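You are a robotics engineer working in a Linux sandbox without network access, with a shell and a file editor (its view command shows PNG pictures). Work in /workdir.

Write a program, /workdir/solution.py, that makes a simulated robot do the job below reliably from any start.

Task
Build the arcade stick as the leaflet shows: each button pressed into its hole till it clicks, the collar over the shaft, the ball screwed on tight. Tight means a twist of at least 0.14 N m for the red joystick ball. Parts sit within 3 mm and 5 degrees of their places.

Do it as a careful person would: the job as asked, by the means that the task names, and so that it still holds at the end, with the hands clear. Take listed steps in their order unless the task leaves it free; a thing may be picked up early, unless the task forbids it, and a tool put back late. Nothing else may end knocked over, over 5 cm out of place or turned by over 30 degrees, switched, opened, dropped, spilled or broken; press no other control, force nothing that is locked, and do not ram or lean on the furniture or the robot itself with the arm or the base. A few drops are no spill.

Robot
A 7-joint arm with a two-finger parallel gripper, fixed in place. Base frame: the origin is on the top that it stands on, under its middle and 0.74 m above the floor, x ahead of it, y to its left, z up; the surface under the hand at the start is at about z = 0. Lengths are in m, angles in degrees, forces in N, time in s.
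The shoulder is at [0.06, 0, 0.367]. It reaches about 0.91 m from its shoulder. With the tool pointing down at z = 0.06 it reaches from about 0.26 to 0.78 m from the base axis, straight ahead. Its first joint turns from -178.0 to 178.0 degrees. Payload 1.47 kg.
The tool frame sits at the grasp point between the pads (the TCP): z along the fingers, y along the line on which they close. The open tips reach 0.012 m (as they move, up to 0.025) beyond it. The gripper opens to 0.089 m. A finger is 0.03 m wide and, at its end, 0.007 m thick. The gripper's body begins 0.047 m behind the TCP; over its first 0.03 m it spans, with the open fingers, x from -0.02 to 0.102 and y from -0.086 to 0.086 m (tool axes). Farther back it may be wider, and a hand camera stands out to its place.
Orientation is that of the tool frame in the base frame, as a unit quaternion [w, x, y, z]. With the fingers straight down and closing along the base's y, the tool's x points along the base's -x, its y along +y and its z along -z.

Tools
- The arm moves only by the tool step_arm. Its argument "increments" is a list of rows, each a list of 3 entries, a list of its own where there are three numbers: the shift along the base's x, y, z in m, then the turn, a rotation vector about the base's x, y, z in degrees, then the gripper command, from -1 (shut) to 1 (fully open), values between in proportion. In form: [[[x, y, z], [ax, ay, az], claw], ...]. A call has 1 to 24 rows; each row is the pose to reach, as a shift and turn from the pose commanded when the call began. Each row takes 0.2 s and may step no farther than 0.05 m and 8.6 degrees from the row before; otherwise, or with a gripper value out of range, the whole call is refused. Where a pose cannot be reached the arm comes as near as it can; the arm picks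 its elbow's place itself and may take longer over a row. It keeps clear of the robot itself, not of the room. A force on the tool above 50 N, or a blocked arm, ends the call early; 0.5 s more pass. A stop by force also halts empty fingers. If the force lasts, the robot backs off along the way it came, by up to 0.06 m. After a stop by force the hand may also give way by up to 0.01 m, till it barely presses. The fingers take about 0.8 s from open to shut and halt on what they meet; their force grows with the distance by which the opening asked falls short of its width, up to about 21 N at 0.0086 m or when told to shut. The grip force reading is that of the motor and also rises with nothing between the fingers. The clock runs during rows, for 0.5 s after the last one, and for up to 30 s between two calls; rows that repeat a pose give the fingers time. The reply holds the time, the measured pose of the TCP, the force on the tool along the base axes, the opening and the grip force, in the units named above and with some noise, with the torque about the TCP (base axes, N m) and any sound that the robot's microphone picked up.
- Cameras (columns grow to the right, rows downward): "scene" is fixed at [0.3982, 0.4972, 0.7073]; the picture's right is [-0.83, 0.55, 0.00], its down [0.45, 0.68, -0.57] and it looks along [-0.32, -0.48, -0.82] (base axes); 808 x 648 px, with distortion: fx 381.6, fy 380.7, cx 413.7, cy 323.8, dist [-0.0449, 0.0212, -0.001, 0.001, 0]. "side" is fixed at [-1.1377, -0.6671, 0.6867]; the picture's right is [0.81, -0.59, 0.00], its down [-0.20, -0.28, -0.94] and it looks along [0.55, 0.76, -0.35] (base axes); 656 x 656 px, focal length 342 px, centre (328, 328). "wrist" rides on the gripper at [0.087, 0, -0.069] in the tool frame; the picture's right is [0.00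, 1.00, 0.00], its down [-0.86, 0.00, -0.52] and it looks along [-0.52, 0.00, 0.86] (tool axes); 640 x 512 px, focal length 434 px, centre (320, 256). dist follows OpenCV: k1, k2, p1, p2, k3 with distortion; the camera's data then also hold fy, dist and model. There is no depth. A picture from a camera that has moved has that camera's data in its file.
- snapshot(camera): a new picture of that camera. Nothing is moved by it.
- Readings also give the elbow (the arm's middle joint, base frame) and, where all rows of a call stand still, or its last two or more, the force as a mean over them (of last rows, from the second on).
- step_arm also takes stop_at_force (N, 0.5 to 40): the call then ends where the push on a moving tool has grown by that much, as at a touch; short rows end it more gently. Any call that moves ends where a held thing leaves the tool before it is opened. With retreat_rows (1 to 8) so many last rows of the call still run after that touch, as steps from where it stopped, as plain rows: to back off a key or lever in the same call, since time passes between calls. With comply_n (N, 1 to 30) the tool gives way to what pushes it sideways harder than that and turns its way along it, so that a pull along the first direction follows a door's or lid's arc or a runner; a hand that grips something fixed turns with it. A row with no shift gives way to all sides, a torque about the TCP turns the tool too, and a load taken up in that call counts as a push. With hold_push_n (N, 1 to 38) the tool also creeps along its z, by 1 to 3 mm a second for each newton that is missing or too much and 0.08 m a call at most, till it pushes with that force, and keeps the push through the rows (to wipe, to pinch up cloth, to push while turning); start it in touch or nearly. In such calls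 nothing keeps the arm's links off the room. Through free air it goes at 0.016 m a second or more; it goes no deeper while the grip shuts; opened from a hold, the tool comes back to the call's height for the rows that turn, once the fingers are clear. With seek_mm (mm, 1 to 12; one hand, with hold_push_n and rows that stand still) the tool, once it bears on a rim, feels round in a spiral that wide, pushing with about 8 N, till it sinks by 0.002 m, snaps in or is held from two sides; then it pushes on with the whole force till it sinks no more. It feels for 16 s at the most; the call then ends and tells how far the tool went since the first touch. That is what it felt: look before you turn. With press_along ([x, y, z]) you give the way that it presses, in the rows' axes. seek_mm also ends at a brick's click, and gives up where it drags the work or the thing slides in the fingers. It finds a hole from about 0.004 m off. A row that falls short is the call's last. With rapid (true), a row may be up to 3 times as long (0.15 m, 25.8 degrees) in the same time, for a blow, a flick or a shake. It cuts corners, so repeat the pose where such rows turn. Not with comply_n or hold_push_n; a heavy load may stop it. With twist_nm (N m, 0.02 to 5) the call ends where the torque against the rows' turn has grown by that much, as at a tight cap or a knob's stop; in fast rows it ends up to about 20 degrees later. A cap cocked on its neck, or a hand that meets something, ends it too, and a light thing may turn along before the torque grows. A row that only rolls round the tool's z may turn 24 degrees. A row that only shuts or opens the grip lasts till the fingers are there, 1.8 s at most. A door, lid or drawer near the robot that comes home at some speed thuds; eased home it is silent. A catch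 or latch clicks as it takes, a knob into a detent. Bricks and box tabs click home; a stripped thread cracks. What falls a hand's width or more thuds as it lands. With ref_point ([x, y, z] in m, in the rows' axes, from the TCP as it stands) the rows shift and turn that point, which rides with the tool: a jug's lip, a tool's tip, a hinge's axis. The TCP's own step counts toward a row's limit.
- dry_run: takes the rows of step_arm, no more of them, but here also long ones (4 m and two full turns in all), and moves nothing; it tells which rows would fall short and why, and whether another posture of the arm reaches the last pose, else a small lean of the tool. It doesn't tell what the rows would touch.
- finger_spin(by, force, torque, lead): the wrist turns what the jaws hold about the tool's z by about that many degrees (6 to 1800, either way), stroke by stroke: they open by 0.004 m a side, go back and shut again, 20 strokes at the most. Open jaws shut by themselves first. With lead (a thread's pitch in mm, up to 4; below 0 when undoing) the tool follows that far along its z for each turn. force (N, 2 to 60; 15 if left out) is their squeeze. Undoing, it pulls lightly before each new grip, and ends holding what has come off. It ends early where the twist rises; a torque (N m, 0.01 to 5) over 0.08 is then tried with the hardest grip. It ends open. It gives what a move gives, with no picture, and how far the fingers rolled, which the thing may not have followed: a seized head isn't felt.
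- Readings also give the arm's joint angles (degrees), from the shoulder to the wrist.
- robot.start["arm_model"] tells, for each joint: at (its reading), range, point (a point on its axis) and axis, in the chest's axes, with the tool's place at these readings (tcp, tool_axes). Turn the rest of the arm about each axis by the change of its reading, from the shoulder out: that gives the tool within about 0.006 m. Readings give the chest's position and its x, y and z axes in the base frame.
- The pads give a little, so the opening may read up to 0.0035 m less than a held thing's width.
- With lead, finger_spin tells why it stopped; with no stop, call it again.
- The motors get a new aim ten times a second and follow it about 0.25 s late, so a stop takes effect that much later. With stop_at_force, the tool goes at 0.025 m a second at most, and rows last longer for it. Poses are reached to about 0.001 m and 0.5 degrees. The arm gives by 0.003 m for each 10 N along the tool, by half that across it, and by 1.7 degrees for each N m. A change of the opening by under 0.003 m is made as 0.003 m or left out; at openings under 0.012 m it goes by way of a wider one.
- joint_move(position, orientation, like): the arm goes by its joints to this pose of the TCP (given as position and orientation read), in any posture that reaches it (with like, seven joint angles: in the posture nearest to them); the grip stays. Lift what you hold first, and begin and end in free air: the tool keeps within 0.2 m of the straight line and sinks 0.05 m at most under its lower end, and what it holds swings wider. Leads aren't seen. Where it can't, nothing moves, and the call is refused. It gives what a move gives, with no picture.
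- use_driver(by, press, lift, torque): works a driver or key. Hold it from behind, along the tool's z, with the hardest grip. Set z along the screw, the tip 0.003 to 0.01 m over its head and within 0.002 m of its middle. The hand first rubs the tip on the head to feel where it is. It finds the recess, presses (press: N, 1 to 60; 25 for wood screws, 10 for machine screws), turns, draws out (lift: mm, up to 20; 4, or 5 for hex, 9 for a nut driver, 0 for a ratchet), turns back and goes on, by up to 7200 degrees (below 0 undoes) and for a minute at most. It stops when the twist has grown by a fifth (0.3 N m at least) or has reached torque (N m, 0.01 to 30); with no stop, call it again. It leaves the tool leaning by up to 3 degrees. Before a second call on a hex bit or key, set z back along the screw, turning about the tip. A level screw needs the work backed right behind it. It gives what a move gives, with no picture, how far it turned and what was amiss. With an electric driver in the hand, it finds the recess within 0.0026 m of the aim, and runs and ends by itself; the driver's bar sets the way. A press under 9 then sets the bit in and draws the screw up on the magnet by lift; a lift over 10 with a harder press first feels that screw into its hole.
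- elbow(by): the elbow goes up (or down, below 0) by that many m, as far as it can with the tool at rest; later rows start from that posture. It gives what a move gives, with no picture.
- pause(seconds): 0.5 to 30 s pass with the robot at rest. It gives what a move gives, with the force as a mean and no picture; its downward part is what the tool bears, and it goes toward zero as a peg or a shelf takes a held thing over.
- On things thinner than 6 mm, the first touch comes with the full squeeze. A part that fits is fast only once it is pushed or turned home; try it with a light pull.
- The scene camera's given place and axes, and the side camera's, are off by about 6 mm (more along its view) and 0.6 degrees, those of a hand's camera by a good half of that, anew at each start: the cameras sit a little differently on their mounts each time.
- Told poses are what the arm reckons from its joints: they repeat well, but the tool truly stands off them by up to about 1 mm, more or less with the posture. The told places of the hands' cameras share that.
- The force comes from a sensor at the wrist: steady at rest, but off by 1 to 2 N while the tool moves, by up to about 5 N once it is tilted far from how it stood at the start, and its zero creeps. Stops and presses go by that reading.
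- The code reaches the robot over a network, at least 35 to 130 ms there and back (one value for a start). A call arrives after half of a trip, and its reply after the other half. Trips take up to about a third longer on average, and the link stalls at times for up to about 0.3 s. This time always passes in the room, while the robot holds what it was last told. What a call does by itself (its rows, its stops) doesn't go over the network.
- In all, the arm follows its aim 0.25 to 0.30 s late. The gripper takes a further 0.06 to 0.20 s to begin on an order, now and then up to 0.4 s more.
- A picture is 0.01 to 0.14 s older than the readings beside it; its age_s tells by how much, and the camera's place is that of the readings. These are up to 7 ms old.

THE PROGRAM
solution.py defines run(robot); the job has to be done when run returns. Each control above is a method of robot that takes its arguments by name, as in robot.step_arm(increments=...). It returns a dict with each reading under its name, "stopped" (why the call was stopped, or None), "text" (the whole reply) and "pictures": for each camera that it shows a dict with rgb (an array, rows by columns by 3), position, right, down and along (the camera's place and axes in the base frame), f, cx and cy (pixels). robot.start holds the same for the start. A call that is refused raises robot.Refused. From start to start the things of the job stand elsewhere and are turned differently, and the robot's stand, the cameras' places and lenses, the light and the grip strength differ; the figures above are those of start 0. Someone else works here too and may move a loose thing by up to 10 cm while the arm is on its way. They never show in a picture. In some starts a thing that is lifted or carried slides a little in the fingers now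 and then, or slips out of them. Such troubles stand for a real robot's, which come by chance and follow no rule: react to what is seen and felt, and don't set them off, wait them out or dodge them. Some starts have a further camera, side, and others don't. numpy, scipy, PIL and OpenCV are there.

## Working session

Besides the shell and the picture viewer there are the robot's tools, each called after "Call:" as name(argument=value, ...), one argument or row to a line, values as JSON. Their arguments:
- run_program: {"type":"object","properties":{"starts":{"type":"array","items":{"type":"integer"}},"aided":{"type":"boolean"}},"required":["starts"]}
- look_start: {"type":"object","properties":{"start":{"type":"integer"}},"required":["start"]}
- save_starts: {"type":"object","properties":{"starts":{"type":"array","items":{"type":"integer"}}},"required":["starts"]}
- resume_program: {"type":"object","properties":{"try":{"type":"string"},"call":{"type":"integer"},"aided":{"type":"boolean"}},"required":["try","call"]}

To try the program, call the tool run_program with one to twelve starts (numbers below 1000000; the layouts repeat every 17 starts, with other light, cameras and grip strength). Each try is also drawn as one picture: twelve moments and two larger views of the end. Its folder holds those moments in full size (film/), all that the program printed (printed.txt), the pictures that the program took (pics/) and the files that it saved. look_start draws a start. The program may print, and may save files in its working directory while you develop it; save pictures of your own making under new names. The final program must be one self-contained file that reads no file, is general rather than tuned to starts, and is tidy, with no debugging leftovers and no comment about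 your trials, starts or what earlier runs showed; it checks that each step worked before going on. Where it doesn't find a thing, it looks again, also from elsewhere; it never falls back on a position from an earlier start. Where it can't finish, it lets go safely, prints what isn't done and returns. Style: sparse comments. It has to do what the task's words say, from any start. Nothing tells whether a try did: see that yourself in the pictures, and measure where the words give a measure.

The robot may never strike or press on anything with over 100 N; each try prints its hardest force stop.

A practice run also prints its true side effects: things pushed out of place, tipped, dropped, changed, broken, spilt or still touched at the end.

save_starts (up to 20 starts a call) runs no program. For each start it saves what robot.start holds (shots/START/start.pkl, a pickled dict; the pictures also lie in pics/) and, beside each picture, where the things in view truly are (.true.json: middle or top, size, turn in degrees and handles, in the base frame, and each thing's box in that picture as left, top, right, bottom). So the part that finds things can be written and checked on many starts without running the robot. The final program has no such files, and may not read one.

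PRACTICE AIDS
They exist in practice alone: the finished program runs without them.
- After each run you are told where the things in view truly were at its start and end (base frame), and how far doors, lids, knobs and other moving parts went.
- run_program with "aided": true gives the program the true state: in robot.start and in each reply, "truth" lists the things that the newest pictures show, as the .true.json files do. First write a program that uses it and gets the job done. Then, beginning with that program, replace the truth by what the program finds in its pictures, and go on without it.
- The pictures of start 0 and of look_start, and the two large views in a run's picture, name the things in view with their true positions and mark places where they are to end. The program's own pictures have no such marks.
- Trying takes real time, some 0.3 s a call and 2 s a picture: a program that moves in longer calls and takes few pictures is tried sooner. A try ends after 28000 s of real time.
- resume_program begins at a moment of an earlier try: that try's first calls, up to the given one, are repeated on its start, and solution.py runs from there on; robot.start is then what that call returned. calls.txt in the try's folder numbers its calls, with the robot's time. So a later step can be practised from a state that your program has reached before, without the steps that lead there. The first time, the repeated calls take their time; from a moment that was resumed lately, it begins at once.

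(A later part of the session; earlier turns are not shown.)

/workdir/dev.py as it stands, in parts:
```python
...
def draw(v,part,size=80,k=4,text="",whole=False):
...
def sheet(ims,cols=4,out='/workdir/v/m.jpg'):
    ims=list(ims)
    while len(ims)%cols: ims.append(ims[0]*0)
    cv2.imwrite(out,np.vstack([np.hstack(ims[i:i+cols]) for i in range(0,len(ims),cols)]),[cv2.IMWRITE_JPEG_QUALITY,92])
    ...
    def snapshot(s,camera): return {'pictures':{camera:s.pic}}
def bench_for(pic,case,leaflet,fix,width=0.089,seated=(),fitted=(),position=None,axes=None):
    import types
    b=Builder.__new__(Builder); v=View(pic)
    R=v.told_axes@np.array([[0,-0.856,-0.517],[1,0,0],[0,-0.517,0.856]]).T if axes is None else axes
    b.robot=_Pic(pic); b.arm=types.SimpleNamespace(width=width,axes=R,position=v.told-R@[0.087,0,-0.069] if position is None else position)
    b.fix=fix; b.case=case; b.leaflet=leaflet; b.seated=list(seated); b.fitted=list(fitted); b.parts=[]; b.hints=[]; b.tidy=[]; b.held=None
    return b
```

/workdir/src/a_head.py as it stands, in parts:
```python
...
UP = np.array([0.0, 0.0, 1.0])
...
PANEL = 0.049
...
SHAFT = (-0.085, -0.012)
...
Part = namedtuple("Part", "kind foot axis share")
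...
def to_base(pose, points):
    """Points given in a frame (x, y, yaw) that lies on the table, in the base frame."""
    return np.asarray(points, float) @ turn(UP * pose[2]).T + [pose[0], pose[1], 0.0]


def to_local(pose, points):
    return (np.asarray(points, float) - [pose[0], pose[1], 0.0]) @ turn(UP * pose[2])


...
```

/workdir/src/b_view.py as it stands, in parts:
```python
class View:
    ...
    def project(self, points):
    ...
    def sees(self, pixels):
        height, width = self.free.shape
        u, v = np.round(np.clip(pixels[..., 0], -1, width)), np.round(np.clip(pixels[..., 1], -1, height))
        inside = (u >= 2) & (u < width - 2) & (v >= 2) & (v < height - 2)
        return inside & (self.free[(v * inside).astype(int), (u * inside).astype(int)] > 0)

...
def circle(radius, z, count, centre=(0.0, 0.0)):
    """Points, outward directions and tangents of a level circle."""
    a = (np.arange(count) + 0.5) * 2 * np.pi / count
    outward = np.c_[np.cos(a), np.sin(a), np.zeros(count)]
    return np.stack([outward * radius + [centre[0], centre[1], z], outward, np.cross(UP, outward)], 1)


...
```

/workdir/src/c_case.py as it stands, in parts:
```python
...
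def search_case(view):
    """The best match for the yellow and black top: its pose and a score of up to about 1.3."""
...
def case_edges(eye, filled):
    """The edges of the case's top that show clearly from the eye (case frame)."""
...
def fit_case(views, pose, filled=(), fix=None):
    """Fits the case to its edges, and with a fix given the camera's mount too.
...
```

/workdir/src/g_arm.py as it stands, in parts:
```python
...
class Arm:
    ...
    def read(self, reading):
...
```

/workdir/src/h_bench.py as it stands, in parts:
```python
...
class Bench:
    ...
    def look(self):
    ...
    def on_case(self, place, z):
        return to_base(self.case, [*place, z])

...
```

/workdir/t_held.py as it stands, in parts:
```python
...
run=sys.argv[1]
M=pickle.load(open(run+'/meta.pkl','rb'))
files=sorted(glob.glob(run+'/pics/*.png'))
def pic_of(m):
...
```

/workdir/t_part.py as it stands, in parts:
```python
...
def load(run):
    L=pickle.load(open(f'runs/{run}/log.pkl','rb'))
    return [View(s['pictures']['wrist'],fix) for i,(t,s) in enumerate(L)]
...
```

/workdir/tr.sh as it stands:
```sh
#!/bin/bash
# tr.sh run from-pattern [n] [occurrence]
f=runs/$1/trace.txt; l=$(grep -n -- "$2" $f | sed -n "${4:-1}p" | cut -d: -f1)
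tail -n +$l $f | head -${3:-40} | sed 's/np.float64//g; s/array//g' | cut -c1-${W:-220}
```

```bash
cd /workdir && W=260 ./tr.sh 010_start2 'pick collar' 125 | grep -v '^>> \(find\|appr\|see_h\|scan\)' | grep -v '0.006, 0.003'
```

```text
>> pick collar
201 step_ 13  t=290.8 [374.6 251.6 120.2] F [-0.6 -0.3  0. ] Tz 0.01 w=34.0 J [15, 36, 33, 110, 150, -41, 77]  
      stance [374.6 251.9  37.9] [-230.    0.    0.] r=0.403 best cost 0.02 room 0.050
202 snap wrist #49
      fit_part collar [374.8 252.4   4.7] [ 0. -0.] 0.94 (0.004, 0.002, 0.0001)
      fit_part collar [374.7 252.4   5. ] [ 0. -0.] 0.94 (0.004, 1e-05, 0.0001)
203 step_ 3  t=292.3 [374.2 251.4  69.3] F [-0.6  0.   0.1] Tz 0.0 w=34.0 J [18, 42, 29, 109, 146, -36, 80]  
204 step_ 5 {'stop_at_force': 6} t=294.4 [374.4 252.8  38.3] F [-0.1  0.1  0.1] Tz 0.0 w=34.0 J [21, 46, 26, 108, 144, -33, 82]  
205 snap wrist #50
      fit_part collar [374.1 252.7   5.3] [-0. -0.] 0.62 (0.004, 0.002, 0.0001)
      fit_part collar [374.4 252.7   5. ] [-0. -0.] 0.62 (0.004, 1e-05, 0.0001)
206 step_ 1  t=296.0 [374.5 253.   38.1] F [-0.3 -0.1  0.3] Tz 0.0 w=17.6 J [21, 46, 26, 108, 144, -34, 82]  
207 step_ 4  t=297.4 [374.1 253.4  53.1] F [-0.1 -0.2 -0.1] Tz 0.01 w=17.6 J [20, 44, 27, 108, 145, -35, 81]  
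>> hover (-0.085, -0.012) 0.082
209 step_ 12  t=300.6 [272.3  89.7 126.6] F [-0.1  0.1  0.3] Tz 0.0 w=17.6 J [-13, 9, 41, 147, 165, -26, 58]  
      stance [272.2  89.7 115.2] [-220.     0.2    0.4] r=0.230 best cost 0.00 room 0.073
210 snap wrist #51
      fit_part collar [271.2  91.   95.3] [0.2 0.4] 0.90 (0.001, 0.0005, 0.01)
      held [ 1.7  0.4 31.7] [-0.4  0.3]
      fit_case (1, ([262. ,   4.2]), (254.91), None, 0.59)
211 step_ 4  t=302.4 [273.3  87.8 117.5] F [-1.  -0.1  0.2] Tz 0.01 w=17.6 J [-10, 11, 39, 148, 161, -24, 61]  
212 snap wrist #52
      fit_part collar [272.2  89.3  86.4] [0.1 0.4] 0.88 (0.001, 0.0005, 0.01)
      held [ 2.1  0.4 31.2] [-0.8  0.2]
      fit_case (1, ([261.8,   4.3]), (254.85), None, 0.68)
>> lower_onto 0.082 0.031 0.012
213 step_ 13 {'stop_at_force': 5} t=304.5 [273.4  88.1 106.5] F [-0.5  0.   0.1] Tz 0.0 w=17.6 J [-7, 13, 36, 148, 158, -22, 66] stopped in row 6: the force on the tool changed by as much as was asked; the commanded pos 
214 step_ 2 {'hold_push_n': 6, 'seek_mm': 3, 'press_along': [0, 0, -1]} t=309.5 [272.4  88.4  81.7] F [-0.5 -0.4  0.4] Tz 0.0 w=17.6 J [1, 17, 30, 148, 151, -18, 74] stopped in row 2: it sank and bears again, or is held from two sides; the commanded pose i ['t
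215 step_ 1  t=310.6 [272.4  88.5  81.7] F [-0.5 -0.2  0. ] Tz 0.0 w=26.8 J [1, 17, 30, 148, 151, -18, 74]  
216 snap wrist #53
>> seen_at collar (-0.085, -0.012)
      fit_case (1, ([261.8,   4.3]), (254.86), None, 0.7)
>> recover
217 step_ 3  t=312.1 [271.9  88.2 101.3] F [-0.2  0.   0.2] Tz -0.01 w=26.8 J [-6, 14, 36, 148, 156, -21, 68]  
219 step_ 7  t=314.3 [286.8  95.2 140. ] F [-0.3 -0.2  0. ] Tz 0.0 w=26.8 J [-21, 10, 49, 144, 163, -29, 34]  
      stance [285.8  95.1 140. ] [-195.    0.    0.] r=0.245 best cost 0.00 room 0.063
220 snap wrist #54
>> seen_at collar (-0.085, -0.012)
      fit_case (1, ([261.5,   4.3]), (254.82), None, 0.64)
>> pick collar
222 step_ 21  t=319.6 [238.6 125.1 190. ] F [-0.2 -0.3  0. ] Tz 0.0 w=26.8 J [-54, 34, 109, 153, 135, -49, -63]  
      stance [239.6 125.4 190. ] [-60.   0.   0.] r=0.219 best cost 0.34 room 0.076
223 snap wrist #55
224 snap scene #56
225 dry would fall short: row 14, 15, 16, 17, 18, 19, 20, 21, 22, 23, 24 (row 14: joint 1, 6 at its end (1 is at the shoulder); short by 0.012 m and 3.0 degrees; another posture of the arm reaches the last po
226 dry would fall short: row 14, 15, 16, 17, 18, 19, 20, 21, 22, 23, 24 (row 14: joint 1, 6 at its end (1 is at the shoulder); short by 0.012 m and 3.0 degrees; another posture of the arm reaches the last po
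227 dry would fall short: row 14, 15, 16, 17, 18, 19, 20, 21, 22, 23, 24 (row 14: joint 1, 6 at its end (1 is at the shoulder); short by 0.012 m and 3.0 degrees; another posture of the arm reaches the last po
228 dry would fall short: row 14, 15, 16, 17, 18, 19, 20, 21, 22, 23, 24 (row 14: joint 1, 6 at its end (1 is at the shoulder); short by 0.012 m and 3.0 degrees; another posture of the arm reaches the last po
229 dry would fall short: row 14, 15, 16, 17, 18, 19, 20, 21, 22, 23, 24 (row 14: joint 1, 6 at its end (1 is at the shoulder); short by 0.012 m and 3.0 degrees; another posture of the arm reaches the last po
230 dry would fall short: row 14, 15, 16, 17, 18, 19, 20, 21, 22, 23, 24 (row 14: joint 1, 6 at its end (1 is at the shoulder); short by 0.012 m and 4.0 degrees; another posture of the arm reaches the last po
231 dry would fall short: row 14, 15, 16, 17, 18, 19, 20, 21, 22, 23, 24 (row 14: joint 1, 6 at its end (1 is at the shoulder); short by 0.012 m and 4.0 degrees; another posture of the arm reaches the last po
232 dry would fall short: row 14, 15, 16, 17, 18, 19, 20, 21, 22, 23, 24 (row 14: joint 1, 6 at its end (1 is at the shoulder); short by 0.012 m and 4.0 degrees; another posture of the arm reaches the last po
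233 step_ 10  t=326.4 [329.2  22.9 229.8] F [-0.5 -0.3  0.4] Tz 0.0 w=26.8 J [-79, 31, 102, 139, 142, -54, -45]  
234 joint 0  t=327.3 [328.9  23.6 229.9] F [-0.3 -0.2  0. ] Tz 0.0 w=26.8 J [-78, 32, 102, 139, 140, -55, -44]  
235 dry would fall short: row 17, 18, 19, 20, 21, 22, 23, 24 (row 17: joint 1, 6 at its end (1 is at the shoulder); short by 0.009 m and 2.0 degrees; another posture of the arm reaches the last pose)
236 dry would fall short: row 17, 18, 19, 20, 21, 22, 23, 24 (row 17: joint 1, 6 at its end (1 is at the shoulder); short by 0.009 m and 2.0 degrees; another posture of the arm reaches the last pose)
237 dry would fall short: row 17, 18, 19, 20, 21, 22, 23, 24 (row 17: joint 1, 6 at its end (1 is at the shoulder); short by 0.009 m and 2.0 degrees; another posture of the arm reaches the last pose)
238 dry would fall short: row 17, 18, 19, 20, 21, 22, 23, 24 (row 17: joint 1, 6 at its end (1 is at the shoulder); short by 0.009 m and 2.0 degrees; another posture of the arm reaches the last pose)
239 dry would fall short: row 17, 18, 19, 20, 21, 22, 23, 24 (row 17: joint 1, 6 at its end (1 is at the shoulder); short by 0.009 m and 2.0 degrees; another posture of the arm reaches the last pose)
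240 dry would fall short: row 17, 18, 19, 20, 21, 22, 23, 24 (row 17: joint 1, 6 at its end (1 is at the shoulder); short by 0.009 m and 2.0 degrees; another posture of the arm reaches the last pose)
241 dry would fall short: row 17, 18, 19, 20, 21, 22, 23, 24 (row 17: joint 1, 6 at its end (1 is at the shoulder); short by 0.009 m and 2.0 degrees; another posture of the arm reaches the last pose)
242 dry would fall short: row 17, 18, 19, 20, 21, 22, 23, 24 (row 17: joint 1, 6 at its end (1 is at the shoulder); short by 0.008 m and 3.0 degrees; another posture of the arm reaches the last pose)
243 step_ 2  t=329.6 [328.9  23.8 229.9] F [-0.1 -0.2  0.1] Tz 0.0 w=26.8 J [-77, 31, 102, 139, 141, -55, -43]  
244 joint 0  t=333.9 [328.8  23.5 229.5] F [-0.2 -0.5  0.3] Tz 0.0 w=26.8 J [4, -33, 0, 164, 0, 49, 89]  
246 step_ 17  t=338.7 [ -98.4 -210.8  190.6] F [-0.1 -0.3 -0.1] Tz 0.0 w=26.8 J [-103, -30, -27, 167, -20, 42, 14]  
      stance [ -98.5 -211.7  190. ] [0. 0. 0.] r=0.264 best cost 0.04 room 0.064
247 snap wrist #57
249 step_ 5  t=342.0 [-164.2 -135.4  189.7] F [-0.2 -0.2  0.3] Tz 0.0 w=26.8 J [-116, -33, -37, 167, -28, 44, -24]  
      stance [-163.4 -133.7  190. ] [45.  0.  0.] r=0.260 best cost 0.37 room 0.064
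250 snap wrist #58
252 step_ 22  t=349.5 [302.8  89.3 189.7] F [-0.4 -0.2  0.2] Tz 0.0 w=26.8 J [0, -31, 24, 168, 18, 41, -43]  
253 step_ 1  t=351.1 [303.   90.3 189.8] F [-0.5 -0.3  0.3] Tz 0.0 w=26.8 J [0, -31, 24, 168, 18, 41, -43]  
      stance [303.9  91.2 190. ] [30.  0.  0.] r=0.260 best cost 0.03 room 0.122
254 snap wrist #59
256 step_ 6  t=354.6 [329.7 255.1 190.2] F [-0.2 -0.2  0.2] Tz 0.0 w=26.8 J [5, -6, 38, 147, 6, 37, -35]  
      stance [329.6 255.2 190. ] [30.  0.  0.] r=0.371 best cost 0.06 room 0.135
257 snap wrist #60
258 step_ 22  t=360.7 [329.6   2.7 228.7] F [-0.4 -0.2  0.3] Tz 0.0 w=33.6 J [-32, -39, 34, 163, 26, 53, 64]  
259 step_ 2  t=361.8 [329.7  -7.8 229.9] F [-0.4  0.1  0.4] Tz 0.0 w=33.6 J [-34, -39, 34, 162, 26, 54, 68]  
260 joint 0  t=365.6 [330.1  -7.3 230.3] F [-0.2 -0.5  0.2] Tz 0.0 w=33.6 J [-95, 9, 100, 135, 167, -46, -74]  
262 step_ 6  t=367.6 [272.8  89.6 120.2] F [-0.2 -0.5  0.2] Tz 0.01 w=33.6 J [-27, 14, 58, 149, 152, -25, 3]  
      stance [273.3  90.1  83.9] [-150.    0.    0.] r=0.232 best cost 1.82 room 0.059
263 snap wrist #61
      fit_part collar [272.2  89.   49.4] [ 0. -0.] 0.56 (0.004, 0.002, 0.0001)
      fit_part collar [272.4  89.1  49. ] [ 0. -0.] 0.58 (0.004, 1e-05, 0.0001)
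264 step_ 2  t=368.9 [272.1  88.8 113. ] F [-0.5 -0.2  0. ] Tz 0.01 w=33.6 J [-23, 15, 55, 149, 148, -25, 7]  
265 step_ 5 {'stop_at_force': 6} t=371.0 [272.4  89.1  82.2] F [ 0.1 -0.4  0.5] Tz 0.0 w=33.6 J [-9, 19, 44, 151, 137, -20, 20]  
266 snap wrist #62
      fit_part collar [270.4  85.7  53.3] [ 0. -0.] 0.50 (0.004, 0.002, 0.0001)
267 step_ 2  t=372.5 [270.3  84.9  85.9] F [-0.4 -0.2  0.5] Tz 0.0 w=33.6 J [-12, 18, 46, 151, 139, -19, 18]  
268 step_ 1  t=373.7 [270.1  85.2  85.7] F [-1.6  1.3  0.5] Tz 0.0 w=18.0 J [-13, 18, 46, 151, 139, -19, 18]  
269 step_ 4  t=375.1 [270.   85.2 100.7] F [-0.2 -0.5  0. ] Tz -0.01 w=18.0 J [-20, 16, 52, 151, 145, -22, 12]  
>> hover (-0.085, -0.012) 0.082
271 step_ 5  t=376.9 [272.   89.1 127.4] F [-0.3 -0.1  0.2] Tz 0.0 w=18.0 J [-33, 13, 65, 149, 152, -27, -6]  
      stance [272.3  89.4 115. ] [-140.    -0.2   -0.2] r=0.230 best cost 0.00 room 0.073
272 snap wrist #63
      fit_part collar [272.7  91.2  92.5] [-0.5 -0. ] 0.97 (0.001, 0.0005, 0.01)
```

```bash
cd /workdir && cat > lib.py <<'EOF'
exec(open('/workdir/dev.py').read())
class Run:
    def __init__(s,name):
        s.dir='/workdir/runs/'+name; s.M=pickle.load(open(s.dir+'/meta.pkl','rb'))
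        s.files=[f for f in sorted(glob.glob(s.dir+'/pics/*.png'),key=lambda f:int(f.split('/')[-1].split('_')[0])) if not f.split('/')[-1].startswith('000')]
        if len(s.files)!=len(s.M):
            sums={int(cv2.imread(f).sum()):f for f in s.files}; s.files=[sums.get(m['sum']) for m in s.M]
    def pic(s,i): return dict(s.M[i]['pic'],rgb=cv2.imread(s.files[i])[:,:,::-1])
    def bench(s,i):
        st=s.M[i]['state']
        b=bench_for(s.pic(i),st['case'],st['leaflet'],st['fix'],st['width'],st['seated'],st['fitted'],st['position'],st['axes'])
        b.arm.stance=np.r_[st['position'],0,0,0]
        b.held=None if st['held'] is None else Part(*st['held'])
        return b
    def truth(s,i,n): return [t for t in s.M[i]['truth'] if n in t['name']]
def label(im,t):
    im=np.ascontiguousarray(im); cv2.putText(im,str(t),(5,20),0,0.6,(0,255,255),2); return im
def bgr(v,g=0.8): return (255*(v.rgb/255)**g).astype(np.uint8)[:,:,::-1].copy()
def draw_case(v,pose,filled=()):
    im=bgr(v); e=case_edges(to_local(pose,v.eye),filled); px=v.project(to_base(pose,e[:,0]))
    for p in px[v.sees(px)]: cv2.circle(im,tuple(int(round(a)) for a in p),1,(255,0,255),-1)
    return im
def show(items,cols=3,scale=1.0):
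    R={}; ims=[]
    for n,i in items:
        R.setdefault(n,Run(n)); ims.append(label(cv2.resize(cv2.imread(R[n].files[i]),(int(640*scale),int(512*scale)),interpolation=cv2.INTER_AREA),f'{n[-7:]} #{i}'))
    sheet(ims,cols)
EOF
cat > show.py <<'EOF'
exec(open('/workdir/lib.py').read())
items=[(a.split(':')[0],int(i)) for a in sys.argv[3:] for i in a.split(':')[1].split(',')]
show(items,int(sys.argv[1]),float(sys.argv[2]))
EOF
cat > t_a.py <<'EOF'
exec(open('lib.py').read())
ims=[]
for n in ('010_start11','010_start8'):
    r=Run(n); vs=[r.bench(i).look() for i in (1,2)]
    pose=search_case(vs[0])[0]
    p,fix,sh=fit_case(vs,pose,(),np.zeros(6)); print(p,fix*1000,sh)
    p,fix,sh=fit_case(vs,p,(),fix); print(p,fix*1000,sh)
    ims+=[draw_case(v,p) for v in vs]
sheet(ims,2)
EOF
python3 t_a.py
```

```text
[ 0.43 -0.31  2.93] [-0.04 -7.18  5.37  0.07  3.36  2.46] 0.9239766081871345
[ 0.43 -0.31  2.93] [-0.15 -7.44  5.33 -0.67  3.62  2.73] 0.9317738791423001
[0.28 0.23 4.38] [ 2.21 -2.53  6.09 -2.91  4.26  1.45] 0.941398865784499
[0.28 0.23 4.38] [ 2.1  -2.79  6.06 -3.67  4.57  1.57] 0.945179584120983
```

View /workdir/v/m.jpg

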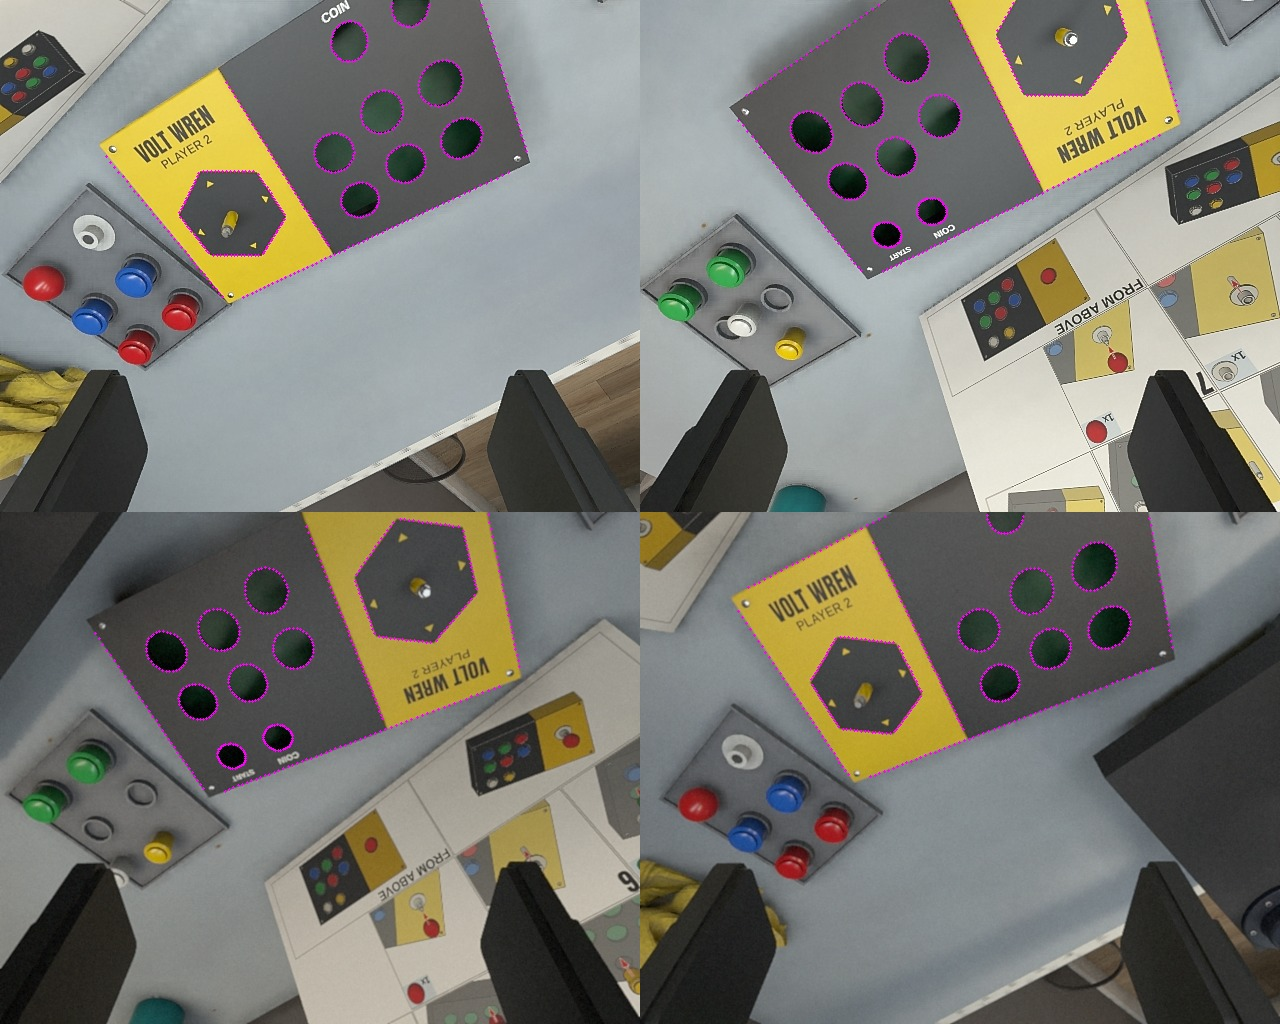

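```bash
cd /workdir && for s in 2 9; do echo start $s; grep -E 'fit_case|^>> (press|pick|lower|start_th|tighten)|seek|stop_at_force.: (5|32)' runs/010_start$s/trace.txt | sed 's/np.float64//g; s/array//g' | awk '/fit_case/{printf "%s %s %s %s %s|", $3,$4,$5,$6,$NF; next} /^>> press|^>> lower/{next} /^>> pick/{printf "\n%s\n", $0; next} {printf " [%s %s] ", $1, ($0 ~ /seek/ ? "SEEK" : ($0 ~ /stopped/ ? "st" : "-"))}' | cut -c1-330; done
```

```text
start 2
([265.4, 3.5]), (256.67), None, 0.87)|([266.7, 3.9]), (256.61), None, 0.9)|([265.8, 3.4]), (256.74), ([-0.6, 0.81)|
>> pick white
([265.3, 3.5]), (256.78), None, 0.96)|([265.1, 3.8]), (256.76), None, 0.95)| [38 -] ([265.1, 3.8]), (256.84), None, 0.81)| [43 -] 
>> pick yellow
([265.6, 3.6]), (256.77), None, 0.98)|([265.3, 3.7]), (256.8), None, 0.97)| [60 -] ([265.4, 3.7]), (256.77), None, 0.82)| [65 -] 
>> pick red
([265.8, 3.3]), (256.79), None, 0.92)|([265.7, 3.2]), (256.75), None, 0.86)| [82 -] ([265.8, 3.2]), (256.76), None, 0.77)| [87 st] 
>> pick red
([265.5, 3.4]), (256.74), None, 0.97)|([265.2, 3.5]), (256.79), None, 0.94)| [107 -] ([265.4, 3.5]), (256.8), None, 0.84)| [112 st] 
>> pick blue
([265.6, 3.4]), (256.7), None, 0.94)|([265.5, 3.1]), (256.75), None, 0.98)| [129 st]  [130 SEEK] ([261.5, 3.5]), (254.88), None, 0.81)| [135 -] 
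>> pick blue
([261.4, 3.6]), (254.91), None, 0.9)|([261.2, 3.9]), (254.84), None, 0.88)| [151 -] ([261.4, 3.6]), (254.81), None, 0.8)| [156 st] 
>> pick green
([261.3, 3.7]), (254.89), None, 0.93)|([261.5, 3.4]), (254.89), None, 0.92)| [171 -] ([261.1, 3.7]), (254.92), None, 0.78)| [176 st] 
>> pick green
([261.4, 4. ]), (254.82), 0.98)|([261.3, 4.3]), (254.89), None, 0.85)| [193 -] ([261.3, 4.4]), (254.86), None, 0.66)| [198 st] 
>> pick collar
([262. , 4.2]), (254.91), 0.59)|([261.8, 4.3]), (254.85), None, 0.68)| [213 st]  [214 SEEK] ([261.8, 4.3]), (254.86), None, 0.7)|([261.5, 4.3]), (254.82), None, 0.64)|
>> pick collar
([261.6, 4. ]), (254.88), 0.71)|([261.6, 3.9]), (254.87), None, 0.71)| [276 st] ([261.5, 4.1]), (254.87), None, 0.69)|([261.9, 4.3]), (254.86), None, 0.67)|
>> pick collar
([261.8, 4.2]), (254.86), None, 0.71)|([261.6, 4.2]), (254.85), None, 0.71)| [298 st]  [299 SEEK] ([261.5, 4. ]), (254.84), 0.7)|
>> pick ball
 [>> -] ([261.8, 4.2]), (254.84), None, 0.72)|([261.5, 4.1]), (254.86), None, 0.72)|([262.2, 4.4]), (254.74), None, 0.72)| [>> -] ([262.3, 4.6]), (254.88), None, 0.67)|([261.9, 4.9]), (254.84), None, 0.6)| [>> -] ([261.9, 4.6]), (254.81), None, 0.61)|([261.9, 4.7]), (254.86), None, 0.59)| [>> -] ([261.8, 4.8]), (254.81), None, 0
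start 9
([356. , 227.7]), (268.78), 0.75)|([355.3, 231.2]), (268.77), None, 0.73)|([355.7, 229.4]), (268.69), ([ 0.74)|
>> pick white
([355.2, 229.3]), (268.77), None, 0.95)|([355.6, 229.1]), (268.66), None, 0.93)| [38 st]  [39 SEEK] ([354.6, 229. ]), (268.48), 0.72)| [44 -] 
>> pick yellow
([354.9, 228.8]), (268.4), None, 0.89)|([354.7, 228.7]), (268.4), None, 0.93)| [60 -] ([354.5, 228.6]), (268.44), None, 0.83)| [65 -] 
>> pick red
([355.5, 228.7]), (268.42), None, 0.91)|([355.5, 228.7]), (268.41), None, 0.89)| [81 -] ([355.5, 228.6]), (268.4), None, 0.76)| [86 -] 
>> pick red
([355.4, 229. ]), (268.37), 0.89)|
>> pick red
([355.3, 228.9]), (268.37), None, 0.91)|([355.5, 228.8]), (268.42), None, 0.88)| [115 -] ([355.7, 229.2]), (268.42), None, 0.83)| [120 -] 
>> pick blue
([354.7, 229.2]), (268.49), None, 0.95)|([354.8, 229.1]), (268.38), None, 0.97)| [138 -] ([354.8, 229.3]), (268.33), None, 0.79)| [143 -] 
>> pick blue
([355.3, 228.9]), (268.4), None, 0.85)|([355.3, 229.1]), (268.34), None, 0.85)| [161 st]  [162 SEEK] ([352.2, 226.5]), (267.18), None, 0.71)| [167 st] 
>> pick green
([351.3, 227. ]), (267.26), 0.96)|([351.4, 227. ]), (267.29), 0.75)| [186 -] ([351.2, 226.8]), (267.24), None, 0.7)| [191 -] 
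>> pick green
([351.3, 227. ]), (267.25), 0.96)|([351.1, 226.9]), (267.27), None, 1.0)| [208 -] ([351.6, 226.9]), (267.22), None, 0.77)| [213 -] 
>> pick collar
([352.1, 226.6]), (267.42), None, 0.73)|([351.8, 226.6]), (267.34), None, 0.75)| [232 st]  [233 SEEK] ([351.8, 226.7]), (267.25), None, 0.6)|([351.9, 226.8]), (267.37), None, 0.76)|
>> pick ball
 [>> -] ([352. , 226.5]), (267.35), 0.8)|([351.9, 226.5]), (267.27), None, 0.8)| [>> -] ([352. , 226.5]), (267.37), 0.78)|([351.6, 226.1]), (267.31), None, 0.78)| [>> -] ([351.8, 225.9]), (267.42), None, 0.84)|([351.6, 225.7]), (267.37), None, 0.72)| [>> -] ([351.7, 225.9]), (267.48), None, 0.78)|([351.6, 226. ]), (267.47), 0.83
```

```bash
cd /workdir && W=330 ./tr.sh 010_start2 'start_thread' 62 | grep -v '^>> \(find\|appr\|see_h\|scan\)' | grep -v 'fit_case'; W=250 ./tr.sh 010_start9 'start_thread' 42 | grep -v '^>> \(find\|appr\|see_h\|scan\)' 
```

```text
>> start_thread
>> hover (-0.085, -0.012) 0.083 1.5707963267948966
311 step_ 15  t=432.4 [272.   89.8 126.6] F [-0.2 -0.5  0.2] Tz 0.01 w=33.6 J [-33, 14, 65, 149, 151, -27, 4]  
      stance [272.4  89.6 116.1] [-150.1    0.    -0. ] r=0.231 best cost 0.00 room 0.063
312 snap wrist #74
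      fit_part ball [271.4  89.5  94.9] [0.1 0.1] 1.00 (0.001, 0.0005, 0.0001)
      held [ 1.7  0.1 31.6] [-0. -0.]
313 step_ 4  t=434.2 [273.7  89.6 118.8] F [ 0.1 -0.3  0. ] Tz 0.0 w=33.6 J [-29, 15, 62, 149, 148, -26, 8]  
314 snap wrist #75
      fit_part ball [272.5  89.   87.5] [ 0.2 -0.1] 0.92 (0.001, 0.0005, 0.0001)
      held [ 2.1  0.3 31.5] [ 0. -0.]
315 step_ 2  t=435.5 [273.8  89.6 118.8] F [-0.3 -0.5 -0.2] Tz 0.01 w=33.6 J [-28, 15, 61, 149, 147, -26, 9]  
316 step_ 10 {'stop_at_force': 3} t=437.4 [272.9  89.7 113.9] F [-1.6 -0.5  0.6] Tz 0.0 w=33.6 J [-26, 16, 60, 149, 145, -26, 11] stopped in row 6: the force on the tool changed by as much as was asked; the commanded pos 
317 step_ 14  t=440.8 [272.7  88.3 113.8] F [-2.9  3.9  1.2] Tz 0.03 w=33.6 J [-6, 11, 34, 147, 163, -23, 80]  
318 step_ 11 {'stop_at_force': (4.2)} t=441.9 [272.7  88.2 113.8] F [-1.8  2.2  0.3] Tz -0.01 w=33.6 J [-7, 11, 34, 147, 163, -23, 79] stopped in row 2: the force on the tool changed by as much as was asked; the commanded pos 
319 step_ 1  t=443.1 [273.7  86.6 113.9] F [-0.2 -0.2 -0.1] Tz 0.0 w=44.4 J [-6, 11, 34, 147, 163, -23, 80]  
320 snap wrist #76
>> seen_at ball (-0.085, -0.012)
      fit_part ball [272.8  90.1  81.3] [ 0. -0.] 0.43 (0.0005, 0.003, 0.0001)
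      fit_part ball [272.7  90.2  81.5] [ 0. -0.] 0.45 (0.0005, 0.003, 0.0001)
>> tighten Part(kind='ball', foot=([0.3, 0.1, 0.1]), axis=([-0., -0.,  1.]), share=0.44642857142857145)
322 step_ 6  t=445.5 [272.   89.3 149.9] F [-0.2 -0.3  0.3] Tz 0.01 w=51.2 J [-17, 4, 41, 147, 174, -29, 47]  
      stance [273.   89.6 114.5] [-220.    0.    0.] r=0.231 best cost 0.00 room 0.072
323 step_ 2  t=446.5 [273.1  89.2 114.6] F [-0.5 -0.5  0.2] Tz 0.0 w=51.2 J [-9, 11, 38, 148, 161, -23, 61]  
324 finge 0 {'by': 1080, 'force': 20, 'torque': 0.2, 'lead': 1.15} t=509.3 [270.8  88.9 113.3] F [-0.3 -0.5 -0.1] Tz 0.01 w=50.8 J [15, 9, 8, 148, 176, -21, 155]  ['fingers rolled: 1010.0', 'strokes: 7']
325 finge 0 {'by': 1080, 'force': 20, 'torque': 0.2, 'lead': 1.15} t=571.2 [273.   89.5 109.9] F [-0.2 -0.7  0.2] Tz 0.0 w=50.8 J [15, 10, 8, 147, 176, -22, 145]  ['fingers rolled: 890.0', 'strokes: 6']
326 finge 0 {'by': 1080, 'force': 20, 'torque': 0.2, 'lead': 1.15} t=595.7 [272.3  89.1 109.4] F [ 0.  -0.4 -0.1] Tz 0.01 w=50.8 J [0, 11, 28, 148, 164, -22, 85] the twist at the wrist rose to the torque asked for ['fingers rolled: 135.0', 'strokes: 3']
>> twist
327 step_ 1  t=597.0 [272.3  89.1 109.5] F [-0.2 -0.5  0.4] Tz 0.0 w=34.4 J [0, 11, 28, 148, 164, -22, 85]  
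328 step_ 24 {'twist_nm': 0.16} t=598.1 [272.3  89.1 109.5] F [-0.3 -0.3  0.2] Tz -0.13 w=34.4 J [0, 11, 28, 148, 164, -22, 85] stopped in row 3: the torque grew by the amount asked; the commanded pose is now the measu 
329 step_ 1  t=599.4 [272.3  89.1 109.4] F [-0.2 -0.5  0. ] Tz 0.01 w=50.0 J [0, 11, 28, 148, 164, -22, 85]  
330 snap wrist #77
>> seen_at ball (-0.085, -0.012)
      fit_part ball [272.3  90.6  76.4] [0. 0.] 0.38 (0.0005, 0.003, 0.0001)
!! tighten the ball isn't tight
>> recover
331 step_ 3  t=600.9 [271.9  88.8 129.2] F [-0.2 -0.5 -0.1] Tz 0.0 w=50.0 J [-4, 7, 31, 147, 170, -25, 79]  
333 step_ 12  t=604.1 [300.  101.1 170. ] F [-0.2 -0.2  0.3] Tz 0.01 w=50.0 J [-14, 6, 39, 140, 172, -34, 8]  
      stance [299.6 101.1 170. ] [-180.    0.    0.] r=0.260 best cost 0.01 room 0.079
334 snap wrist #78
>> seen_at ball (-0.085, -0.012)
      fit_part ball [272.1  89.9  76.2] [ 0. -0.] 0.90 (0.0005, 0.003, 0.0001)
      fit_part ball [272.   89.9  76.3] [ 0. -0.] 0.90 (0.0005, 0.003, 0.0001)
>> tighten Part(kind='ball', foot=([0.3, 0.1, 0.1]), axis=([-0., -0.,  1.]), share=0.9)
336 step_ 5  t=606.4 [272.1  89.1 150.2] F [-0.1 -0.6  0.2] Tz 0.0 w=50.0 J [-18, 4, 43, 147, 173, -29, -22]  
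      stance [272.5  90.1 109.2] [-150.    0.    0.] r=0.231 best cost 0.00 room 0.063
337 step_ 3  t=607.6 [272.1  90.5 108.7] F [ 0.  -0.3  0.3] Tz 0.01 w=50.0 J [-8, 13, 38, 148, 158, -22, -4]  
338 finge 0 {'by': 1080, 'force': 20, 'torque': 0.2, 'lead': 1.15} t=619.5 [272.6  90.  108.8] F [-0.2 -0.4  0.1] Tz 0.0 w=50.4 J [-7, 12, 37, 148, 159, -22, -1] the twist at the wrist rose to the torque asked for ['fingers rolled: 1.0', 'strokes: 2']
>> twist
339 step_ 1  t=621.2 [272.6  90.  108.9] F [-0.2  0.  -0.1] Tz -0.14 w=34.0 J [-8, 12, 37, 148, 159, -22, -2]  
340 step_ 24 {'twist_nm': 0.16} t=622.4 [272.6  90.  108.9] F [ 0.  -0.4  0.1] Tz -0.15 w=34.0 J [-7, 12, 37, 148, 159, -22, -1] stopped in row 3: the torque grew by the amount asked; the commanded pose is now the measu 
>> start_thread
>> hover (-0.085, -0.012) 0.083 1.5707963267948966
249 step_ 15  t=367.6 [343.8 311.8 127.6] F [-0.1  0.5  0. ] Tz 0.0 w=34.3 J [21, 14, 24, 139, -12, 28, 39]  
      stance [343.7 312.2 116.5] [-30.   0.  -0.] r=0.422 best cost 0.00 room 0.121
250 snap wrist #60
      fit_part ball [344.8 311.5  95.1] [ 0.1 -0.1] 1.00 (0.001, 0.0005, 0.0001)
      held [ 1.2  0.2 32.5] [ 0. -0.]
      fit_case (1, ([352. , 226.5]), (267.35), None, 0.8)
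251 step_ 4  t=369.3 [343.  312.8 119.8] F [-0.2  0.2  0. ] Tz 0.02 w=34.3 J [22, 15, 24, 138, -13, 28, 40]  
252 snap wrist #61
      fit_part ball [344.3 312.2  87.9] [-0.1  0.2] 1.00 (0.001, 0.0005, 0.0001)
      held [ 1.6  0.3 32. ] [-0. -0.]
      fit_case (1, ([351.9, 226.5]), (267.27), None, 0.8)
253 step_ 2  t=370.6 [342.2 311.8 118.6] F [-0.3  0.4  0.2] Tz 0.0 w=34.3 J [22, 15, 24, 139, -14, 26, 40]  
254 step_ 10 {'stop_at_force': 3} t=372.3 [342.6 312.3 115.8] F [-0.1  0.3  0.6] Tz 0.0 w=34.3 J [22, 16, 23, 139, -14, 26, 41] stopped in row 6: the force on the tool changed by as much as was asked; the commanded pos 
255 step_ 14  t=375.7 [343.6 313.7 115.7] F [-2.6 -1.8  1.2] Tz 0.02 w=34.3 J [39, 15, 8, 138, -4, 26, 124]  
256 step_ 11 {'stop_at_force': (4.2)} t=378.5 [344.  313.8 120.4] F [-0.1  0.4 -0.1] Tz 0.01 w=34.3 J [39, 14, 8, 138, -4, 26, 123]  
!! start_thread the thread didn't take
>> recover
257 step_ 3  t=379.7 [344.1 313.8 140.7] F [-0.1  0.3  0.1] Tz 0.0 w=34.3 J [39, 11, 8, 138, -3, 30, 122]  
>> start_thread
>> hover (-0.085, -0.012) 0.083 1.5707963267948966
259 step_ 14  t=383.2 [342.2 312.4 125.6] F [-0.4  0.4  0.2] Tz 0.0 w=34.3 J [26, 14, 20, 139, -10, 28, 38]  
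      stance [342.3 311.8 115. ] [-30.1  -0.   -0. ] r=0.421 best cost 0.00 room 0.121
260 snap wrist #62
      fit_part ball [343.8 312.1  93.3] [ 0. -0.] 1.00 (0.001, 0.0005, 0.0001)
      held [ 1.8  0.3 32.2] [-0. -0.]
      fit_case (1, ([352. , 226.5]), (267.37), None, 0.78)
261 step_ 4  t=384.9 [342.1 312.6 119.7] F [-0.2  0.4  0.2] Tz 0.0 w=34.3 J [26, 15, 20, 139, -11, 27, 38]  
262 snap wrist #63
      fit_part ball [343.7 312.2  87.9] [ 0. -0.] 0.97 (0.001, 0.0005, 0.0001)
      held [ 1.9  0.1 32.2] [-0. -0.]
      fit_case (1, ([351.6, 226.1]), (267.31), None, 0.78)
263 step_ 2  t=386.1 [342.  310.8 118.6] F [-0.2  0.5 -0.2] Tz 0.01 w=34.3 J [26, 15, 19, 139, -11, 26, 38]  
264 step_ 10 {'stop_at_force': 3} t=387.7 [342.4 311.6 116.1] F [-0.2  0.1  0.8] Tz 0.01 w=34.3 J [26, 15, 19, 139, -11, 26, 38] stopped in row 5: the force on the tool changed by as much as was asked; the commanded pos 
265 step_ 14  t=391.1 [343.1 313.2 116. ] F [-2.6 -1.9  1.5] Tz -0.01 w=34.3 J [43, 15, 4, 138, -2, 26, 122]  
```

```bash
cd /workdir && cat > t_b.py <<'EOF'
exec(open('lib.py').read())
ims=[]
for n in ('010_start9','010_start2','010_start0','010_start5'):
    r=Run(n); prev=None
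    for i,m in enumerate(r.M):
        h=m['state'] and m['state']['held']; k=h[0] if h else None
        if k in ('collar','ball') and prev is None and m['cam']=='wrist':
            b=r.bench(i); v=b.look(); a=b.arm; h=b.held
            was=h._replace(foot=a.position+a.axes@h.foot,axis=a.axes@h.axis)
            print(n,i,k,h.foot*1000)
            ims.append(draw(v,was,text=f'{n} {i}',whole=True))
        if prev=='collar' and k is None and len(ims)<12:
            b=r.bench(i); v=b.look(); ims.append(draw(v,Part('collar',b.on_case(SHAFT,PANEL),UP,0),text=f'{n} {i}',whole=True))
        prev=k
sheet(ims[:12])
EOF
python3 t_b.py
```

```text
010_start9 54 collar [-0.06  0.   33.  ]
010_start9 60 ball [ 0.1 -0.  33.5]
010_start2 51 collar [ 0.11 -0.   33.24]
010_start2 63 collar [ 0.12 -0.   33.  ]
010_start2 69 collar [ 0.09 -0.   33.  ]
010_start2 74 ball [ 0.45 -0.   33.1 ]
010_start0 50 collar [-0.06  0.   33.  ]
010_start0 56 ball [ 0.05 -0.   33.  ]
010_start5 54 collar [-0.29 -0.   32.94]
010_start5 63 ball [-0.28 -0.   32.48]
```

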